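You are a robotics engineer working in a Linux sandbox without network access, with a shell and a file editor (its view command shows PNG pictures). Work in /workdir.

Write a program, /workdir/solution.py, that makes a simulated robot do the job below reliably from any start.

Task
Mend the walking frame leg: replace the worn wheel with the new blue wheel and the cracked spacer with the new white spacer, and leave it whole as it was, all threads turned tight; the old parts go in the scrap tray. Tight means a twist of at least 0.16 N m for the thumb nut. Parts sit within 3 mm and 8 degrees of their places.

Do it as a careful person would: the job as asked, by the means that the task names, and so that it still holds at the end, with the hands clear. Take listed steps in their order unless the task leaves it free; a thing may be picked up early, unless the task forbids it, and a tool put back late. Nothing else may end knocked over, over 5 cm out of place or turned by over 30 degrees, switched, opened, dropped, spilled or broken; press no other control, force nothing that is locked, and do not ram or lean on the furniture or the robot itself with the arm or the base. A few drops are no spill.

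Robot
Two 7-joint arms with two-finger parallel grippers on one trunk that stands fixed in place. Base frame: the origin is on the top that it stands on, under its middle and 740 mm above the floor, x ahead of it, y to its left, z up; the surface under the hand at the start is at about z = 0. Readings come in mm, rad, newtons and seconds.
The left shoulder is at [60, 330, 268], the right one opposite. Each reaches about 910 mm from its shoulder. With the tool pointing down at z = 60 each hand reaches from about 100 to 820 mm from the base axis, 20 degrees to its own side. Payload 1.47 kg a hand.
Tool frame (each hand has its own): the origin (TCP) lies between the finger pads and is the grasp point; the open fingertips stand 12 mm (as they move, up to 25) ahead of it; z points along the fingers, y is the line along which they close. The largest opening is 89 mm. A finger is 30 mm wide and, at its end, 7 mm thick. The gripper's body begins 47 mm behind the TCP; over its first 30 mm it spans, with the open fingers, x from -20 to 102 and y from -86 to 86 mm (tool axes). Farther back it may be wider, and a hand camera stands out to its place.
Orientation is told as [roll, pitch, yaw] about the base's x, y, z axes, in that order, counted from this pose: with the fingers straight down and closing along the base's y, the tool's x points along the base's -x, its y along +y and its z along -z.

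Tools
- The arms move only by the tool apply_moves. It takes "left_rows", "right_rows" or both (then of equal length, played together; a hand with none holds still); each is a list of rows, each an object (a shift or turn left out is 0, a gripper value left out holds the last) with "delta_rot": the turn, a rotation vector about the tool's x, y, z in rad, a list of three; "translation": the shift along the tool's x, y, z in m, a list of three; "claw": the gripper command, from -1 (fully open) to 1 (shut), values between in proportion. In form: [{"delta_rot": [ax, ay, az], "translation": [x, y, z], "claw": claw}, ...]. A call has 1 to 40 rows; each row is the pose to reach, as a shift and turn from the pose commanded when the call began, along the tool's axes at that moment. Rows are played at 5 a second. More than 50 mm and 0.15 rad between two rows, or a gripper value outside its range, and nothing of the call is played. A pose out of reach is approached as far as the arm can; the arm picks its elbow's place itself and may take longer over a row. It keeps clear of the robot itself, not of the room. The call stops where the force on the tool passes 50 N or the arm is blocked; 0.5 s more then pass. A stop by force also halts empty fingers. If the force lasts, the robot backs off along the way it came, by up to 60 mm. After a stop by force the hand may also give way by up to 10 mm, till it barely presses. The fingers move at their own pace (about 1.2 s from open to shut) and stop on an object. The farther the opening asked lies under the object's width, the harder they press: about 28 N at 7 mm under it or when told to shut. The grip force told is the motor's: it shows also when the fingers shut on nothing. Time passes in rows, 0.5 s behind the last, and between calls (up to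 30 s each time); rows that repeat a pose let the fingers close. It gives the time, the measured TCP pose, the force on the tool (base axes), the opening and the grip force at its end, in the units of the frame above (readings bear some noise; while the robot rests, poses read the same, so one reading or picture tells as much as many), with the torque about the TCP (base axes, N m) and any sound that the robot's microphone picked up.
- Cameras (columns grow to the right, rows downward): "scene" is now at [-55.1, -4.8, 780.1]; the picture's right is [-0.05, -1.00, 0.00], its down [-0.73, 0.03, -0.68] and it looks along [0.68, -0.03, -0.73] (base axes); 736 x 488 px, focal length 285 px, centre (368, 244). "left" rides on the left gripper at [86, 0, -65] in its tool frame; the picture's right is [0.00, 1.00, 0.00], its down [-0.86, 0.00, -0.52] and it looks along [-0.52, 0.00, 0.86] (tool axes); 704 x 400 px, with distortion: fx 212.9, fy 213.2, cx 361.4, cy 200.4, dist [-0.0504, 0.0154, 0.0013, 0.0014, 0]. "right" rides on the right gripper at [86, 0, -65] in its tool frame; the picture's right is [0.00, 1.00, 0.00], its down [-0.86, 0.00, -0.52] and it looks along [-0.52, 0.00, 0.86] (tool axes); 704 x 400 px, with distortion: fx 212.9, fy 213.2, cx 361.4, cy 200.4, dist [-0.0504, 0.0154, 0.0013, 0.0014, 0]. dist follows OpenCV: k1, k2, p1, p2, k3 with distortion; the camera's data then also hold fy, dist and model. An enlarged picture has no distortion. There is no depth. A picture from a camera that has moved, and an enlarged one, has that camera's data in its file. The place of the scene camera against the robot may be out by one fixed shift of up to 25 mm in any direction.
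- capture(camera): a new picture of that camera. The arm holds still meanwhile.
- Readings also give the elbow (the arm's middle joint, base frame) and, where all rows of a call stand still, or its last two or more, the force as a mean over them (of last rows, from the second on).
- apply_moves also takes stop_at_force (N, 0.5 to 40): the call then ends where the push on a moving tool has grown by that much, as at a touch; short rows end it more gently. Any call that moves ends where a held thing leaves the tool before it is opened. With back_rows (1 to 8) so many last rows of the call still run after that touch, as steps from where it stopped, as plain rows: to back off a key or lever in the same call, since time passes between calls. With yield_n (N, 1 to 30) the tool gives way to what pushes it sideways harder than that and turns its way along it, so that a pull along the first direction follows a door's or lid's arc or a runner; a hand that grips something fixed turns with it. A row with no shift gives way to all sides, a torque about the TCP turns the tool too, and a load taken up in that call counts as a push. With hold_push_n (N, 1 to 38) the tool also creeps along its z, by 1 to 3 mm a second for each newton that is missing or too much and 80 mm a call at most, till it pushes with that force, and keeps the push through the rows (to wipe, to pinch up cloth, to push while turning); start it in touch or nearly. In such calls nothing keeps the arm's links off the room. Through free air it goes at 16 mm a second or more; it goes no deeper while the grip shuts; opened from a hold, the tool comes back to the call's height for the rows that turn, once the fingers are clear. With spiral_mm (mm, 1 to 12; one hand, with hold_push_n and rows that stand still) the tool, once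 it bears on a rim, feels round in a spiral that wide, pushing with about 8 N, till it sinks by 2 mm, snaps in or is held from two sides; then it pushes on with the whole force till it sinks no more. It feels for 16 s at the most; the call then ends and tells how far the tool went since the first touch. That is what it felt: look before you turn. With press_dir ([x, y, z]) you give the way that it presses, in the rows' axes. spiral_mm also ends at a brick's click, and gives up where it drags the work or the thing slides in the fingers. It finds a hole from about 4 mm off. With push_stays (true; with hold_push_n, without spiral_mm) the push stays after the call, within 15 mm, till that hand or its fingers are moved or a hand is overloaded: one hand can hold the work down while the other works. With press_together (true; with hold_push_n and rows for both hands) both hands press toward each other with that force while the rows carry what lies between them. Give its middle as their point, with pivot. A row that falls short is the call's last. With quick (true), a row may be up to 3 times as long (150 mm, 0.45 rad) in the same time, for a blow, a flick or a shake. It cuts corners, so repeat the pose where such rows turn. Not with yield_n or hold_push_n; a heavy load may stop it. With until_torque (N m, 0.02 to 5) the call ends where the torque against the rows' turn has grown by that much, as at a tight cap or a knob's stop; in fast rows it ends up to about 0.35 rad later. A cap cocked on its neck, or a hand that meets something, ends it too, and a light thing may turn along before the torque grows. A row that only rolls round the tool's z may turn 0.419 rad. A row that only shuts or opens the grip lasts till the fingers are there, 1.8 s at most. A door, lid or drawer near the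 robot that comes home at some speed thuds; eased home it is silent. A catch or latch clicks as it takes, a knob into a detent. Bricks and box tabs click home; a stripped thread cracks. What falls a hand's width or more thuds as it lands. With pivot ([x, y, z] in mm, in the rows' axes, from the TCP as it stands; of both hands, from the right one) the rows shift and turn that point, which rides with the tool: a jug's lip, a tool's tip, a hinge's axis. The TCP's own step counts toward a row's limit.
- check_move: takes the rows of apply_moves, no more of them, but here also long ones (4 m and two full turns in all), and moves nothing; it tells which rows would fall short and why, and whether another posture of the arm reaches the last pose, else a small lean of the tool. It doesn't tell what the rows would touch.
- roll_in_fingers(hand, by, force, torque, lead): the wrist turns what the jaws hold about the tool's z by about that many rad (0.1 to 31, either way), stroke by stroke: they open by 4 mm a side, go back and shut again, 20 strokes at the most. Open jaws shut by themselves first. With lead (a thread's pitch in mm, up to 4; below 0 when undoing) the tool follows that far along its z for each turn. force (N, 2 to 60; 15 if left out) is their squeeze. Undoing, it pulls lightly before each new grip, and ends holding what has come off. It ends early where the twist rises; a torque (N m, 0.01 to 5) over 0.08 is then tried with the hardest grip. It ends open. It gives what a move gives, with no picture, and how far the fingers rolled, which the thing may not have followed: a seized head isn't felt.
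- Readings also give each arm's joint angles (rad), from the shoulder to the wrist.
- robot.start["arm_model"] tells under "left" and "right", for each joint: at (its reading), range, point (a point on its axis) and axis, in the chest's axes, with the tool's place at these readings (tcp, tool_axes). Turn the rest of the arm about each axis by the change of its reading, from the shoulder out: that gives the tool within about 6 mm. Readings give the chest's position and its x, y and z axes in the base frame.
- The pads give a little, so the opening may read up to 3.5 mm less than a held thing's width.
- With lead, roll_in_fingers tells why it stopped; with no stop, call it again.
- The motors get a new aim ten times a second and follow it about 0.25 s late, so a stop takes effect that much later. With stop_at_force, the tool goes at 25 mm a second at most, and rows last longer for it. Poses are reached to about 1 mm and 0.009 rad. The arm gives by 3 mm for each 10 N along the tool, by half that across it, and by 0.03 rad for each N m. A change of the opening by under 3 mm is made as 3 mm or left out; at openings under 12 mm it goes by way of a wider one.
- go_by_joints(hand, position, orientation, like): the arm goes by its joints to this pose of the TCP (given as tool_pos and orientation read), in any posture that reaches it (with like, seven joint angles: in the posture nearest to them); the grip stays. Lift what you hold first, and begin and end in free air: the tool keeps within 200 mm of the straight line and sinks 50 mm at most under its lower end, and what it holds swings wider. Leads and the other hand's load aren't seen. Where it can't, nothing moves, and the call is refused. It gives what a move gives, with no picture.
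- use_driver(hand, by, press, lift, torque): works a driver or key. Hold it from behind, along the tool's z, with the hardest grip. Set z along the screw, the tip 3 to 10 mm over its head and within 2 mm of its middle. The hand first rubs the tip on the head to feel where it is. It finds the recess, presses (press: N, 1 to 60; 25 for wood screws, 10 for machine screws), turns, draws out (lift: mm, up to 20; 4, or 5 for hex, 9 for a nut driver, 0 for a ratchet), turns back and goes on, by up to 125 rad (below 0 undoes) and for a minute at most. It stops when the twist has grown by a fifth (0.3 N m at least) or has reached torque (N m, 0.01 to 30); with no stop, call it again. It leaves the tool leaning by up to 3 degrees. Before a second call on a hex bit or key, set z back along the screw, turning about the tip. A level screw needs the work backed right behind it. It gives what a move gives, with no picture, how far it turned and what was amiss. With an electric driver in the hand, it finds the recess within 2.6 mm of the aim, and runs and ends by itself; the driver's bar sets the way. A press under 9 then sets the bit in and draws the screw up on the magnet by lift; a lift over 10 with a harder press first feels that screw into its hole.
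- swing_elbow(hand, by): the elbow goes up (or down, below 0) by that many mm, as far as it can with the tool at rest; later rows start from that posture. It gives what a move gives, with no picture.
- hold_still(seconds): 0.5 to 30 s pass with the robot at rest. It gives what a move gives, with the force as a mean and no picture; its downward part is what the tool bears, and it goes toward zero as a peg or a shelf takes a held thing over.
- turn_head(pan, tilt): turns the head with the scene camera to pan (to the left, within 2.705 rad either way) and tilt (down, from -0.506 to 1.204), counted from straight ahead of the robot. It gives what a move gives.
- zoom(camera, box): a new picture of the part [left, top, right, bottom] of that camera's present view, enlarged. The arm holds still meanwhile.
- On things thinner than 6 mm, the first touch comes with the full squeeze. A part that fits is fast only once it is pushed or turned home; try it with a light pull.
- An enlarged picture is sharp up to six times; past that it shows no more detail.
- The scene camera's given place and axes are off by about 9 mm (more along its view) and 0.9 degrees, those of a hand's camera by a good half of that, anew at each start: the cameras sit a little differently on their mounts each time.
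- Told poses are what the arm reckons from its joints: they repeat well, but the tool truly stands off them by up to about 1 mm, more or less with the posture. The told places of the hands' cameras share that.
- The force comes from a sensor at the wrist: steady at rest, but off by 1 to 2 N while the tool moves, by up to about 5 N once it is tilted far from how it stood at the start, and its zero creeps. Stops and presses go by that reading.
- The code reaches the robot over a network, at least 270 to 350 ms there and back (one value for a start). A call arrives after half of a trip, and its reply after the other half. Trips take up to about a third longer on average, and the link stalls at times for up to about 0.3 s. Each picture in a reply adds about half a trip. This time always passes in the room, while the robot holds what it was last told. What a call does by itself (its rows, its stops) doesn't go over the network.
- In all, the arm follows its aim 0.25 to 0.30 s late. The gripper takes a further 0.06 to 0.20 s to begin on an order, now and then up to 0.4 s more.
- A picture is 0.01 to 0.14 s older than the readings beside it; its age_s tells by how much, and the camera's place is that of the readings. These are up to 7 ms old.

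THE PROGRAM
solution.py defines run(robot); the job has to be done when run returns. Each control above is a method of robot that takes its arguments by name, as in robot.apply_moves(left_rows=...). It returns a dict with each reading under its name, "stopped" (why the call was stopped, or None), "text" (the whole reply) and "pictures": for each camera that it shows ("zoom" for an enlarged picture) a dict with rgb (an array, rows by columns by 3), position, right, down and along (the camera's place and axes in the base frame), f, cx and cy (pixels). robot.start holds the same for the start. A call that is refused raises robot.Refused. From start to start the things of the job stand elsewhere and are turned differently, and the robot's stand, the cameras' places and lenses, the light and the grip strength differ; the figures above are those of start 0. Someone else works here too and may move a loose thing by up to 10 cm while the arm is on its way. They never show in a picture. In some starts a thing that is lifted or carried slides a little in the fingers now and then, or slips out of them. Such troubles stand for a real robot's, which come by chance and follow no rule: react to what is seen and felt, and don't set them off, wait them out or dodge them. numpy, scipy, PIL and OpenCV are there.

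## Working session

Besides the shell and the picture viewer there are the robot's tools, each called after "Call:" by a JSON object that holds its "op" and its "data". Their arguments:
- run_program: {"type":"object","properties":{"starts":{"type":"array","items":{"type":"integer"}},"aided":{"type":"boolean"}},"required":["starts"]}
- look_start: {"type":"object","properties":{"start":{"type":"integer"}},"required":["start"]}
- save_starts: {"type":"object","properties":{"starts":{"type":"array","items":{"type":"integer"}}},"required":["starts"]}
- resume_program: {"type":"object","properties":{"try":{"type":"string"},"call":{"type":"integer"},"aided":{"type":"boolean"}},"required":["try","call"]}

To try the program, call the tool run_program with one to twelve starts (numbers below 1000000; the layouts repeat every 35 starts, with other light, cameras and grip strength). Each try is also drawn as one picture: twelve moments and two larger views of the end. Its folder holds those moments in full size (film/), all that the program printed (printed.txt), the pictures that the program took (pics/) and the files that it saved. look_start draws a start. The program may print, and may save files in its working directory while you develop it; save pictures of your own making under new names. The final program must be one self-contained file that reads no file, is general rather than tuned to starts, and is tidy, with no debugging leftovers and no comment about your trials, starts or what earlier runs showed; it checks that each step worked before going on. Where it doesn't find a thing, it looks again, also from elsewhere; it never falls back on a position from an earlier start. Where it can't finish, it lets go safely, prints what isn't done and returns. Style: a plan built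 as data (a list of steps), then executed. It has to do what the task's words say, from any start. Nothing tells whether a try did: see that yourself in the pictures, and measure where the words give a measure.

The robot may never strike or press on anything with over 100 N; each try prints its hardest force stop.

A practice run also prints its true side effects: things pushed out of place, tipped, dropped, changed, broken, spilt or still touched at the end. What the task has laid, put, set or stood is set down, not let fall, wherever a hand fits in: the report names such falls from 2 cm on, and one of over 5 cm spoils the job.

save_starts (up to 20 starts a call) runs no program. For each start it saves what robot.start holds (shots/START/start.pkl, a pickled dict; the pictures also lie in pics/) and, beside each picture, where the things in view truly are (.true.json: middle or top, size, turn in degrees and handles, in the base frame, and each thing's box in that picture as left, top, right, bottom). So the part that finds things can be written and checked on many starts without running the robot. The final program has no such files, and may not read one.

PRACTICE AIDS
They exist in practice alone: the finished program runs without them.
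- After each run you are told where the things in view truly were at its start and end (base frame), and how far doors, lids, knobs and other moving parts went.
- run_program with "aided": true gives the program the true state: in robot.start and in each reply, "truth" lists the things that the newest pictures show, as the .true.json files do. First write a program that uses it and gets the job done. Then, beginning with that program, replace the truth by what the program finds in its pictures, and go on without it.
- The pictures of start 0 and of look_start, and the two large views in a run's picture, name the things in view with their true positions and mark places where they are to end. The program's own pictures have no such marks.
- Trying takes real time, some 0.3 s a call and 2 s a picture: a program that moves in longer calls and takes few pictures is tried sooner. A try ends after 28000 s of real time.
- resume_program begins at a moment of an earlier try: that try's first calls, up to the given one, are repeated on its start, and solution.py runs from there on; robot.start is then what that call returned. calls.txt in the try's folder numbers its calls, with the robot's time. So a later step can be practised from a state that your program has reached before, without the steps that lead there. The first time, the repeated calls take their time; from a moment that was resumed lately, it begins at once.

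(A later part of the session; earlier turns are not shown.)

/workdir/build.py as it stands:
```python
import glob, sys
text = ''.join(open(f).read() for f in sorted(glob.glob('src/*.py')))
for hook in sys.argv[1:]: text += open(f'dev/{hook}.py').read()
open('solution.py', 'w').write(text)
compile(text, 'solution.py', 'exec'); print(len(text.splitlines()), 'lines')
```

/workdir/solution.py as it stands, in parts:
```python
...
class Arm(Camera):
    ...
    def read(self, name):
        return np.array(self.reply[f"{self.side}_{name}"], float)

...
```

```bash
cd /workdir && cat src/b_choice.py src/e_arm.py
```

```text
# ---------------------------------------------------------------- choosing hand, grip and place

@dataclass
class Transfer:
    """One carry or push: the hand, its poses at both ends, and where the part is left."""
    side: str
    take: np.ndarray
    put: np.ndarray
    place: str
    spot: np.ndarray
    cost: float
    open_by: float = OPEN_BY


REACH = {"left": Reach(1), "right": Reach(-1)}
HOVER = 48.0
SNUG, TIGHT = -4.0, -11.0       # room for a hand that feels its way: it uses up the spare, or may even touch


def lift_from(world, part, spot):
    """How far a part rises from its spot until it, and the empty fingers, are in free air."""
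    round_axle = np.linalg.norm((spot - world.axle)[:2]) < part.kind.radius
    return AXLE_TOP + 22 - spot[2] + part.kind.radius * np.hypot(*part.axis[:2]) if round_axle else HOVER


def spots_for(world, part, place):
    """(cost, point) of the spots at this place that could take the part, best first."""
    kind = part.kind
    if place == "axle":
        return [(0.0, at_height(world.axle, kind.seat))]
    if place == "tray":
        middle, angle = world.tray
        offsets = ([(u, 0) for u in (-32, 32)] if kind.is_wheel
                   else itertools.product((-80, -62, 62, 80), (-35, 0, 35)))
        return [(0.0, at_height(middle + u * level(angle) + v * level(angle + np.pi / 2), TRAY_FLOOR))
                for u, v in offsets]
    spots, bare = world.bare_spots
    off_axle = np.linalg.norm(spots - world.axle, axis=1)
    spots = spots[(bare > kind.radius + 15) & ~world.in_tray(spots) & (off_axle > 120)]
    room = np.min([distance(spots + 10 * UP) for name, distance in world.solids() if name != part.name], axis=0)
    room -= kind.radius
    cost = 0.12 * np.linalg.norm(spots - world.axle, axis=1) + 0.8 * np.maximum(0, 70 - room)
    return [(cost[i], spots[i]) for i in np.argsort(cost) if room[i] > 32]


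def station(world, side, part, place, spot, tilt, near=None):
    """(cost, pose) for taking or leaving the upright part at a spot with this lean, or None."""
    kind = part.kind
    if place == "axle" and tilt not in kind.axle_tilts:
        return None
    offset = grip_offset(kind, tilt)
    if offset[2] - TIP_DEPTH > kind.height - 3:
        return None
    solids = [solid for solid in world.solids() if solid[0] != part.name]
    load = load_balls(kind, offset, -downward(tilt)) if place == "tray" else None
    touching = ("axle", *LEG_BLOCKS) if place == "axle" else ()
    return REACH[side].best_heading(spot, offset, tilt, lift_from(world, part, spot), solids,
                                    kind.width + OPEN_BY, load, touching, near)


def best_put(world, side, part, place, tilt, near=None, tries=10, onward=None):
    """(cost, pose, spot) for leaving the part; onward(spot) gives the cost of what follows from there."""
    best = None
    for spot_cost, spot in spots_for(world, part, place):
        found = station(world, side, part, place, spot, tilt, near)
        later = 0.0 if found is None or onward is None else onward(spot)
        if found is None or later is None:
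            continue
        if best is None or spot_cost + found[0] + later < best[0]:
            best = (spot_cost + found[0] + later, found[1], spot)
        tries -= 1
        if tries == 0:
            break
    return best


def choose_transfer(world, part, place, side_costs):
    """The best carry toward the place (straight there, or to a spot on the bench to take it anew), or None."""
    grips = list(itertools.product(REACH, ANY_TILT))

    def grip_cost(side, tilt):
        return side_costs[side] + 45 * abs(tilt)

    takes = {grip: found for grip in grips
             if (found := station(world, grip[0], part, part.place, part.base, grip[1]))}
    options = []
    for (side, tilt), (cost, pose) in takes.items():
        if put := best_put(world, side, part, place, tilt, pose[3]):
            options.append(Transfer(side, pose, put[1], place, put[2], cost + put[0] + grip_cost(side, tilt)))
    if place != "bench" and takes and min((option.cost for option in options), default=np.inf) > 95:
        ends = {grip: put[0] + grip_cost(*grip) for grip in grips
                if (put := best_put(world, grip[0], part, place, grip[1]))}
        if ends:
            last_side, last_tilt = last = min(ends, key=ends.get)

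            def onward(spot):
                again = station(world, last_side, part, "bench", spot, last_tilt)
                return again and again[0] + ends[last]
            for side, tilt in sorted(takes, key=lambda grip: takes[grip][0] + grip_cost(*grip))[:3]:
                cost, pose = takes[side, tilt]
                if put := best_put(world, side, part, "bench", tilt, pose[3], 25, onward):
                    options.append(Transfer(side, pose, put[1], "bench", put[2],
                                            cost + put[0] + grip_cost(side, tilt) + 10))
    return min(options, key=lambda option: option.cost, default=None)


# ---------------------------------------------------------------- pushing things with the shut fingers

def tray_way_out(world):
    """The least free shift along its length that has the tray's inside clear of the leaflet."""
    middle, angle = world.tray
    inside = np.array([middle + u * level(angle) + v * level(angle + np.pi / 2)
                       for u in range(-100, 101, 25) for v in (-65, 0, 65)])
    others = [distance for name, distance in world.solids() if name not in ("tray", "leaflet")]
    for by in sorted(range(-180, 181, 20), key=abs):
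        points = inside + by * level(angle)
        if ((world.leaflet is None or wedge(*world.leaflet)(points + 45 * UP).min() > 0)
                and (by == 0 or min(distance(points + 10 * UP).min() for distance in others) > 20)):
            return by * level(angle)
    return np.zeros(3)


def choose_shove(world, start, shift, side_costs, moving):
    """The best push of the fingertips from the start on by the shift, or None; moving names what is pushed."""
    solids, options = world.solids(), []
    staying = [solid for solid in solids if solid[0] not in moving]
    for (side, reach), tilt in itertools.product(REACH.items(), ANY_TILT):
        tip = np.array([PAD_HALF * np.sign(tilt), 0, TIP_DEPTH])
        if found := reach.best_heading(start, tip, tilt, HOVER, solids, 0, least_room=SNUG):
            cost, end = found[0] + side_costs[side] + 45 * abs(tilt), found[1] + [*shift, 0, 0]
            limits, room = reach.margins(between([found[1], end, raised(end, HOVER)], 12, 1), staying, 0)
            if limits.min() > 0 and room.min() > SNUG:
                options.append(Transfer(side, found[1], end, "aside", start + shift, cost))
    return min(options, key=lambda option: option.cost, default=None)


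def choose_nudge(world, part, side_costs):
    """The best push that gets a hemmed-in part further into the open, or None."""
    others = [distance for name, distance in world.solids() if name != part.name]
    size, ways = np.hypot(part.kind.radius, part.kind.height / 2), []
    for angle, length in itertools.product(np.arange(24) * np.pi / 12, (35, 65, 100)):
        path = at_height(part.middle, 10) + level(angle) * np.linspace(0, length, 12)[:, None]
        low, high = (np.min([distance(path + z * UP) for distance in others], axis=0) for z in (0, 65))
        room = np.minimum(low, high + 10)
        if low.min() > min(low[0], size) - 1.5 and room[-1] > room[0] + 8:
            ways.append((0.12 * length - min(room[-1], 60), angle, length))
    for (_, angle, length), behind in itertools.product(sorted(ways)[:30], (size + 12, size + 22)):
        start = at_height(part.middle - level(angle) * behind, world.floor_under(part.middle) + 3)
        if move := choose_shove(world, start, level(angle) * (length + behind - size - 10), side_costs, [part.name]):
            return replace(move, spot=part.base + level(angle) * length)
    return None


# ---------------------------------------------------------------- standing up a part that has fallen

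# Leans of the hand for taking such a part and for leaving it: turned by so much, it settles the new way up.
TURNING_TILTS = [(take, put) for take in ANY_TILT for put in ANY_TILT if abs(take - put) > 1]
RESCUE_OPEN_BY = 13.0


def rescue_grip(part, sunk, upness, take_tilt, put_tilt, shifts):
    """Where in the tool frame the fallen part's middle should lie so that the fingertips stay off the ground.

    sunk is how far the part reaches below what is round it; upness is that of its axis when it is left.
    """
    if part.kind.is_wheel:
        kind = replace(part.kind, grip_from=part.kind.height - WHEEL_STUB) if part.overturned else part.kind
        return grip_offset(kind, put_tilt) - downward(put_tilt) * kind.height / 2
    middles = np.array([(x, 0, z) for x in shifts for z in range(12, 24)], float)

    def fingers_below(tilt, part_upness):
        corner = PAD_HALF * abs(np.sin(tilt)) + TIP_DEPTH * np.cos(tilt)
        return corner - middles @ downward(tilt) - part.kind.under_middle(part_upness)
    cost = np.maximum(fingers_below(put_tilt, upness), 0) + 0.6 * middles[:, 2] + 0.2 * abs(middles[:, 0])
    return middles[np.argmin(cost + 10 * np.maximum(fingers_below(take_tilt, part.axis[2]) + sunk + 1.2, 0))]


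def likeness(pose, poses):
    """How many of the poses put the fingers much as this one does."""
    return sum(np.linalg.norm(pose[:3] - other[:3]) < 8 and abs(dot(tool_axes(pose).T, tool_axes(other).T)).min() > 0.97
               for other in poses)


def rescue_holds(part, turning):
    """(heading, lean to take, lean to leave, upward share of the axis then) of the ways to hold a fallen part."""
    bearing, upness = np.arctan2(part.axis[1], part.axis[0]), part.axis[2]
    quarters = range(4) if abs(upness) < 0.2 and not turning else (0, 2)
    for heading in [None] if abs(upness) > 0.995 else [bearing + quarter * np.pi / 2 for quarter in quarters]:
        lean = np.arctan2(part.axis @ level(heading or 0.0), upness)
        if part.kind.is_wheel:
            yield from ((heading, tilt + wrapped(2 * lean) / 2, tilt, 1.0) for tilt in ANY_TILT)
        elif not turning:
            yield from ((heading, tilt, tilt, upness) for tilt in ANY_TILT)
        else:
            for take, put in TURNING_TILTS:
                then = np.cos(lean + put - take)
                then = abs(then) if part.kind.bore[1] else then
                if then > 0.85 or (part.overturned and then > upness + 0.45):
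                    yield heading, take, put, then


def rescue_takes(world, part, turning, side_costs, failed, room, shifts=(range(-8, 9), [-9], [9])):
    """(cost, side, pose, grip, lean to leave) of the ways to take a fallen part, best first."""
    solids, takes = [solid for solid in world.solids() if solid[0] != part.name], []
    lift = lift_from(world, part, part.base)
    sunk = max((world.perch_under(part, part.lowest) or 0) - part.lowest[2], 0)
    for (heading, take_tilt, put_tilt, upness), shift in itertools.product(rescue_holds(part, turning), shifts):
        grip = rescue_grip(part, sunk, upness, take_tilt, put_tilt, shift)
        gap = part.width_along(level((heading or 0.0) + np.pi / 2)) + RESCUE_OPEN_BY
        for side, reach in REACH.items():
            take = reach.best_heading(part.middle, grip, take_tilt, lift, solids, gap, only=heading, least_room=room)
            if take:
                cost = take[0] + side_costs[side] + 160 * (1 - upness) + 4 * grip[2] + abs(grip[0])
                cost += 80 * abs(put_tilt) + 150 * likeness(take[1], failed)
                takes.append((cost, side, take[1], grip, put_tilt))
    return sorted(takes, key=lambda take: take[0])


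def rescue_carries(world, part, place, takes, turns=(None,)):
    """The carries that the best takes allow, best first; turns are the hand's at the end, from straight outward."""
    solids = [solid for solid in world.solids() if solid[0] != part.name]
    spots, carries = spots_for(world, part, place), []
    for cost, side, take, grip, tilt in takes:
        reach, axis = REACH[side], part.axis @ tool_axes(take)
        load = load_balls(part.kind, grip - axis * part.kind.height / 2, axis)
        for (spot_cost, spot), turn in itertools.product(spots[:240:min(1 + len(spots) // 40, 8)], turns):
            if put := reach.best_heading(spot + UP * part.kind.under_middle(-axis @ downward(tilt)), grip, tilt, HOVER,
                                         solids, part.kind.width + OPEN_BY, load, near=take[3], least_room=5,
                                         only=None if turn is None else reach.outward(spot) + turn):
                carries.append(Transfer(side, take, put[1], place, spot, cost + put[0] + spot_cost / 2, RESCUE_OPEN_BY))
        if len(carries) > 40:
            break
    return sorted(carries, key=lambda carry: carry.cost)


def choose_rescue(world, part, place, side_costs, failed, room):
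    """The best carry for a part that has fallen or is hemmed in, or None.

    It is stood up on the bench, or else laid where that can be done next; scrap goes to the tray as it is.
    failed holds the poses in which the fingers did not get it.
    """
    def onward_cost(carry):
        axis = tool_axes(carry.put) @ (part.axis @ tool_axes(carry.take))
        laid = replace(part, axis=axis, base=at_height(carry.spot, part.middle[2]) - axis * part.kind.height / 2)
        return min((take[0] for take in rescue_takes(world, laid, True, side_costs, [], SNUG, [range(-8, 9)])
                    if abs(take[4]) < 0.6), default=np.inf)
    plain = rescue_takes(world, part, False, side_costs, failed, room)
    if place == "tray" and (carries := rescue_carries(world, part, "tray", plain)):
        return carries[0]
    if part.kind.is_wheel or part.upright:
        return None if part.overturned else next(iter(rescue_carries(world, part, "bench", plain)), None)
    options = rescue_carries(world, part, "bench", rescue_takes(world, part, True, side_costs, failed, room))[:1]
    if plain and not (options and options[0].cost < plain[0][0] + 30):
        carries = rescue_carries(world, part, "bench", plain, (0, -1.4, 1.4))[:40]
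        options += sorted(carries, key=lambda carry: carry.cost + onward_cost(carry))[:1]
    return min(options, key=lambda carry: carry.cost, default=None)


def choose_move(world, part, place, side_costs, failed):
    """The safest next move that gets the part on toward the place, or None.

    Beside a wheel on the axle nothing is tried that is tight: there is more room once that wheel is off.
    """
    carry = choose_transfer(world, part, place, side_costs) if part.upright else None
    if part.place == "axle" or carry and likeness(carry.take, failed) < 2:
        return carry
    move = choose_rescue(world, part, place, side_costs, failed, SNUG)
    misses = sum(np.linalg.norm((pose[:3] - part.middle)[:2]) < 30 for pose in failed)
    if part.place != "perch" and not part.kind.is_wheel:
        if move is None or misses > 1 and part.tries_near(part.middle) % 2:
            move = choose_nudge(world, part, side_costs) or move
        if world.wheel_is_on and np.linalg.norm(part.base - world.axle) < 150:
            return move
    return move or choose_rescue(world, part, place, side_costs, failed, TIGHT) or carry


# ---------------------------------------------------------------- moving one arm

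FINGERS_DOWN = np.diag([-1.0, 1.0, -1.0])
WIDEST = 89.0
ROW_STEP, ROW_TURN = 24.0, 0.135
PARKING = np.array([250.0, 560.0, 400.0])


@dataclass
class Hold:
    """A part in the fingers: the middle of its underside and its axis, in the tool frame."""
    part: Part
    offset: np.ndarray
    axis: np.ndarray
    gap: float


class Arm(Camera):
    """An arm, with the camera on its hand."""

    def __init__(self, robot, side):
        super().__init__(robot, side)
        self.side, self.reach = side, REACH[side]
        self.reply = robot.start
        self.hold = None
        self.calibrated = False
        parking = PARKING * [1, self.reach.sign, 1]
        self.parking = np.array([*parking, self.reach.outward(parking), 0])
        self.first_frame = self.position, self.axes

    def read(self, name):
        return np.array(self.reply[f"{self.side}_{name}"], float)

    @property
    def position(self):
        return self.read("tool_pos")

    @property
    def axes(self):
        return Rotation.from_euler("xyz", self.read("orientation")).as_matrix() @ FINGERS_DOWN

    @property
    def gap(self):
        return float(self.read("finger_gap"))

    @property
    def pose(self):
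        """The measured pose; the last joint tells which way round the hand is turned."""
        x, y, z = self.axes.T
        heading = np.arctan2(y[1], y[0]) + np.pi / 2
        about = self.reach.outward(self.position) + self.reach.sign * self.read("joint angles")[6]
        heading += 2 * np.pi * np.round((about - heading) / (2 * np.pi))
        return np.array([*self.position, heading, np.arctan2(-x[2], -z[2])])

    @property
    def elbow_astray(self):
        """Whether the elbow has drifted from where the planned ways expect it."""
        _, shoulder_lean, arm_roll = self.read("joint angles")[:3]
        off = np.linalg.norm(self.read("elbow") - self.reach.posture(self.pose[None])[3][0])
        return off > 100 or (abs(arm_roll) > 0.8 and shoulder_lean < 0.4)

    @property
    def load(self):
        return self.hold and load_balls(self.hold.part.kind, self.hold.offset, self.hold.axis)

    @property
    def held_base(self):
        return self.position + self.axes @ self.hold.offset

    @property
    def held_middle(self):
        return self.held_base + self.axes @ self.hold.axis * self.hold.part.kind.height / 2

    @property
    def held_lowest(self):
        return self.held_middle[2] - self.hold.part.kind.under_middle((self.axes @ self.hold.axis)[2])

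    @property
    def lost_hold(self):
        return self.hold is not None and abs(self.gap - self.hold.gap) > 4

    def heard(self, sound):
        return any(sound in line for line in self.reply["text"].splitlines() if line.startswith("heard"))

    def do(self, control, **arguments):
        """Calls a control and tells why it was stopped, if it was."""
        self.reply = getattr(self.robot, control)(**arguments)
        return self.reply["stopped"]

    def play(self, rows, **options):
        return self.do("apply_moves", **{f"{self.side}_rows": rows}, **options)

    def shift_row(self, shift):
        return {"translation": (shift @ self.axes / 1000).tolist()}

    def follow(self, way, step=ROW_STEP, opening=None, **options):
        """Goes through the way points, resting for a row at each corner."""
        way = [self.pose, *way]
        legs = [between(pair, step, ROW_TURN) for pair in zip(way, way[1:])]
        poses = np.concatenate([np.vstack([leg, leg[-1:]]) for leg in legs])[:-1]
        while len(poses):
            count = min(40, np.sum(np.cumprod(abs(poses[:, 3] - poses[0, 3]) < 2.5)))
            rows = [{**self.shift_row(pose[:3] - self.position),
                     "delta_rot": Rotation.from_matrix(self.axes.T @ tool_axes(pose)).as_rotvec().tolist(),
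                     **({} if opening is None else {"claw": 1 - 2 * opening / WIDEST})} for pose in poses[:count]]
            if stopped := self.play(rows, **options):
                return stopped
            poses = poses[count:]
        return None

    def settle(self, pose):
        """Goes to a pose close by and takes out what is left of the error."""
        for _ in range(2):
            error = abs(self.pose - pose)
            if (error[:3].max() < 0.7 and error[3:].max() < 0.008) or self.follow([pose], step=12):
                return

    def feel_to(self, way, step):
        """Feels its way down through the way points; tells whether it got to the last, or all but."""
        return not self.follow(way, step=step, stop_at_force=5) or self.position[2] < way[-1][2] + 2.5

    def feel_down(self, by, force, step=2.0):
        """Sinks straight down; tells whether something was touched."""
        return bool(self.follow([raised(self.pose, -by)], step=step, stop_at_force=force))

    def rise(self, to, step=8.0, **options):
        """Goes straight up to this height; tells whether it was stopped."""
        pose = self.pose
        return to > pose[2] + 1 and bool(self.follow([raised(pose, to - pose[2])], step=step, **options))

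    def open_to(self, gap):
        self.play([{"claw": float(np.clip(1 - 2 * gap / WIDEST, -1, 1))}])

    def press_down(self, force, **options):
        return self.play([{}] * 3, hold_push_n=force, press_dir=(-UP @ self.axes).tolist(), **options)

    def strain(self, way, most, done):
        """Pulls (way 1) or pushes (way -1) ever harder, giving way sideways, up to most N; tells if done()."""
        zero, start, aim = self.read("ft_force"), self.position, np.zeros(3)
        force, finished = np.zeros(3), False
        while not finished and -way * force[2] < most and abs(aim[2]) < 45:
            shift = np.array([*(0.25 * force[:2]), 2.5 * way])
            stopped = self.play([self.shift_row(shift / 2), self.shift_row(shift)])
            aim = self.position - start if stopped else aim + shift
            force = self.read("ft_force") - zero
            finished = done()
            if stopped:
                break
        self.play([{}] * 2)
        if np.linalg.norm(self.read("ft_force") - zero) > 3:
            back = self.position - start - aim
            self.play([self.shift_row(back * share) for share in (0.33, 0.67, 1.0)])
        return finished

    def unfold(self, pose):
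        """Goes by the joints to a pose in free air, into the posture with the elbow up."""
        outward = self.reach.outward(pose)
        like = [-self.reach.sign * outward, 0.3, 0, 1.5, 0, 1.2, self.reach.sign * (pose[3] - outward)]
        orientation = Rotation.from_matrix(tool_axes(pose) @ FINGERS_DOWN).as_euler("xyz")
        if self.do("go_by_joints", hand=self.side, position=pose[:3].tolist(),
                   orientation=orientation.tolist(), like=[float(q) for q in like]):
            raise Trouble(f"the {self.side} arm was stopped on its way")

    def high_over(self, point):
        """An easy pose, above all things, in the direction of the point."""
        outward = self.reach.outward(point)
        return np.array([*at_height(self.reach.shoulder + 490 * level(outward), 370), outward, 0])

    @property
    def view(self):
        return self.view_from(self.position, self.axes)

    def view_from(self, position, axes):
        first, (first_position, first_axes) = self.view_data, self.first_frame
        turn = axes @ first_axes.T
        return Picture({**first, "position": position + turn @ (first["position"] - first_position),
                        **{name: turn @ first[name] for name in ("right", "down", "along")}}, self.mount)

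    def viewpoints(self, point, looks, solids):
        """For each (turn, height), a pose within reach from which the camera sees the point well."""
        outward, poses = self.reach.outward(point), []
        for turn, height in looks:
            tried = np.array([[*(point + UP * height - level(outward) * back), outward + turn, tilt]
                              for back in range(0, 176, 35) for tilt in (0, -0.4)])
            roomy = np.min(self.reach.margins(tried, solids, WIDEST), axis=0) > 5
            poses += [pose for pose in tried[roomy] if self.view_from(pose[:3], tool_axes(pose)).faces(point, 50)][:1]
        return poses
```

```bash
cd /workdir && timeout 550 python3 dev/plan2.py 2>&1 | tail -45 | cut -c1-200
```

```text
0 ww:R-15/39 cs:R30/75 ws:L30/76 bw:L-15/37 12s
1 ww:R-15/41 cs:R30/78 ws:L30/97 bw:L-15/37 9s
2 ww:R0/23 cs:R30/45 ws:R15/134>R30/26 bw:L0/40 3s
3 ww:L-15/48 cs:R30/96 ws:L30/69 bw:L15/12 5s
4 ww:R0/63 cs:R30/52 ws:R30/67 bw:L15/53 2s
5 ww:R-15/41 cs:R30/64 ws:R30/42 bw:R-15/30 2s
7 ww:R0/22 cs:R30/62 ws:L30/130 bw:L15/17 8s
8 ww:R0/63 cs:R30/48 ws:R30/69 bw:L0/40 3s
9 TROUBLE worn wheel none 1s
10 ww:R0/23 cs:R30/46 ws:R30/83 bw:R-15/31 2s
11 ww:R0/63 cs:R30/52 ws:L30/71 bw:L15/14 2s
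12 ww:R0/72 cs:R30/79 ws:R30/63 bw:L15/52 2s
13 ww:R30/121 cs:R30/178>R-15/81 ws:R-15/179>R30/50 bw:L-15/60 9s
14 ww:R0/23 cs:R30/46 ws:R30/58 bw:R0/21 2s
16 ww:R0/23 cs:R30/61 ws:R30/75 bw:L15/56 2s
17 ww:R0/22 cs:R30/63 ws:R30/55 bw:R0/19 2s
18 ww:R0/31 cs:R30/61 ws:R30/55 bw:R-15/30 2s
19 ww:R0/22 cs:R30/63 ws:R30/49 bw:R-15/21 2s
20 ww:R0/62 cs:R30/46 ws:L30/67 bw:L0/15 2s
21 ww:R0/34 cs:R30/66 ws:R30/54 bw:R30/92 2s
22 ww:R0/70 cs:R30/71 ws:L30/93 bw:L-15/15 3s
23 ww:R0/72 cs:R30/68 ws:L30/68 bw:L15/12 2s
24 ww:R0/70 cs:R30/64 ws:R30/68 bw:L0/48 2s
25 ww:R-15/79 cs:R30/64 ws:L30/66 bw:L0/13 2s
26 ww:R0/30 cs:R30/68 ws:R30/60 bw:L-15/55 2s
27 ww:R-15/87 cs:R30/83 ws:L30/73 bw:L15/12 2s
29 ww:R0/73 cs:R30/82 ws:R30/102 bw:L0/40 10s
30 ww:R0/73 cs:R30/59 ws:R30/70 bw:L0/40 2s
31 ww:R0/22 cs:R30/50 ws:R30/62 bw:R0/26 2s
32 ww:R0/64 cs:R30/50 ws:L30/65 bw:L15/12 2s
33 ww:R0/24 cs:R30/50 ws:R30/69 bw:L15/59 1s
34 ww:R-15/79 cs:R30/74 ws:L30/71 bw:L15/13 3s
63 ww:R0/37 cs:R30/61 ws:L30/147 bw:L15/17 8s
```

```bash
cd /workdir && cat dev/drop.py dev/log.py dev/vlog.py && python3 build.py log vlog drop && python3 -c "import ast;ast.parse(open('solution.py').read())" && cp -r src src_v37 && echo built
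```

```text
# ======== dev hook: let parts fall on the way, and leave the recovery to the program
_go = Job.go
def _dropping_go(self, arm, goal, opening=None):
    if 'rng' not in STATE and arm.hold:
        rng = STATE['rng'] = np.random.default_rng(int(abs(self.world.axle[0] * 977 + self.world.axle[1] * 131)) + 5)
        chosen = rng.choice(list(KINDS), 2, replace=False)
        STATE['drops'] = {n: (int(rng.integers(2 if n in ('end cap', 'thumb nut', 'steel collar') else 1)) if n in chosen else -1) for n in KINDS}
        _say('DROPS', STATE['drops'])
    if arm.hold and arm.hold.part.place == 'hand' and not self.tray_home:
        name, rng = arm.hold.part.name, STATE['rng']
        STATE['drops'][name] -= 1
        if STATE['drops'][name] == -1:
            poses = between(arm.reach.route(arm.pose, goal, self.world.solids(), arm.gap, arm.load), 10, 0.1)
            pose = poses[int(len(poses) * rng.uniform(0.1, 0.9))]
            _go(self, arm, pose)
            _say('DROPPING', name, pose)
            arm.open_to(arm.gap + 14); arm.play([{}] * 2); arm.open_to(0)
    return _go(self, arm, goal, opening)
Job.go = _dropping_go


# ======== dev hooks: logging
import pickle, time as _time
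np.set_printoptions(precision=2, suppress=True, linewidth=200)
LOG = []
STATE = {}
_print = print
def _say(*a):
    with open('log.txt', 'a') as f: _print('   ', *a, file=f)
def print(*a):
    _say('>>', *a)
    if not a[0].startswith('done'): _print(*a, flush=True)
_do = Arm.do
_KNOWN = ('time', 'left_', 'right_', 'chest', 'head pan', 'left joints allow', 'right joints allow', 'truth')
def _logged_do(self, control, **arguments):
    import sys
    stopped = _do(self, control, **arguments)
    STATE['n'] = STATE.get('n', 0) + 1
    f = sys._getframe(1); names = []
    while f and len(names) < 3:
        if f.f_code.co_name not in ('play', 'follow'): names.append(f.f_code.co_name)
        f = f.f_back
    extra = [l[:110] for l in self.reply['text'].split('\n') if not l.startswith(_KNOWN)]
    q = self.read('joint angles')
    _say(f"#{STATE['n']} t{self.reply['time']:.0f} {self.side[0]} {'<'.join(names[:2])}", self.pose, 'F', self.read('ft_force'), 'Mz', self.read('moment')[2], 'gap', self.gap, 'q237', q[[1, 2, 6]], 'el', int(np.linalg.norm(self.read('elbow') - self.reach.posture(self.pose[None])[3][0])), *extra)
    return stopped
Arm.do = _logged_do
class _Robot:
    def __init__(s, robot):
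        s.r = robot; s.Refused = robot.Refused; s.start = dict(robot.start)
        if 'left' not in (s.start.get('pictures') or {}) or 'scene' not in s.start['pictures']:
            s.start['pictures'] = {c: robot.capture(camera=c)['pictures'][c] for c in ('left', 'right', 'scene')}
    def __getattr__(s, name):
        fn = getattr(s.r, name)
        if name == 'turn_head': STATE['n'] = STATE.get('n', 0) + 1
        if name not in ('zoom', 'capture'): return fn
        def call(**kw):
            import sys
            r = fn(**kw); STATE['n'] = STATE.get('n', 0) + 1
            data = next(iter(r['pictures'].values()))
            data['truth'] = {t['name']: t for t in r.get('truth', [])}
            f = sys._getframe(1); names = []
            while f and len(names) < 4: names.append(f.f_code.co_name); f = f.f_back
            job = STATE['job']; arm = job.arms.get(kw['camera'])
            e = dict(n=STATE['n'], cam=kw['camera'], why=names, truth=data['truth'], parts={k: (p.place, p.base, p.axis) for k, p in job.world.parts.items()})
            fl = sys._getframe(2).f_locals
            if 'part' in fl: e['part'] = fl['part'].name
            elif 'hold' in fl: e['part'] = fl['hold'].part.name
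            if arm: e.update(position=arm.position, axes=arm.axes, gap=arm.gap, mount=arm.mount, hold=arm.hold and (arm.hold.part.name, arm.hold.offset, arm.hold.axis))
            data['n'] = STATE['n']
            e['world'] = pickle.dumps({k: v for k, v in vars(job.world).items() if k not in ('parts', 'bare_spots')}); e['head'] = job.head.mount
            LOG.append(e); pickle.dump(LOG, open('log.pkl', 'wb'))
            return r
        return call
_init = Job.__init__
def _logged_init(self, robot):
    STATE['job'] = self; _init(self, robot)
Job.__init__ = _logged_init
_run = run
def run(robot):
    t0 = _time.time()
    try: _run(_Robot(robot))
    except SystemExit: pass
    print('real s', round(_time.time() - t0))


# ======== dev hooks: vision logging
def _tr(picture, name):
    t = picture.data.get('truth', {}).get(name)
    return t and ('true', t['centre'], 'tilt', t['tilt'])
def _wrap(name, show):
    fn = globals()[name]
    def w(*a, **k):
        r = fn(*a, **k); _say('   ', name, *show(r, *a)); return r
    globals()[name] = w
_mv = lambda r: r and f'{r.side} {r.take} -> {r.put} {r.place} cost {r.cost:.0f}'
_nm = lambda kind: next(n for n, k in KINDS.items() if k is kind)
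_wrap('find_part', lambda r, p, w, part, pt, reach: ('#%s' % p.data.get('n'), part.name, pt.round(), reach, [(round(float(s), 2), (b + a * part.kind.height / 2).round(1).tolist(), round(float(a[2]))) for s, b, a in sorted(r, key=lambda f: -f[0])[:2]], _tr(p, part.name)))
_wrap('find_on_axle', lambda r, p, kind, axle: ('#%s' % p.data.get('n'), _nm(kind), round(r[0], 2), r[1], _tr(p, _nm(kind))))
_wrap('find_held', lambda r, p, arm: ('#%s' % p.data.get('n'), arm.hold.part.name, round(r[0], 2), r[1], 'was', arm.hold.offset, _tr(p, arm.hold.part.name)))
_wrap('solve_mount', lambda r, s, part: (part.name, len(s), r[0][:3], np.degrees(r[0][3:]), r[1], round(r[2], 1), _tr(s[0][0], part.name)))
_wrap('find_tray', lambda r, p: (r and (r[0], np.degrees(r[1])), p.data.get('truth', {}).get('scrap tray')))
_wrap('choose_transfer', lambda r, w, part, *a: (part.name, _mv(r)))
_wrap('choose_nudge', lambda r, w, part, *a: (part.name, part.middle, _mv(r)))
_wrap('is_another', lambda r, p, w, part, *a: (part.name, r))
_wrap('choose_rescue', lambda r, w, part, *a: (part.name, part.middle, part.axis, _mv(r)))
2129 lines
built
```

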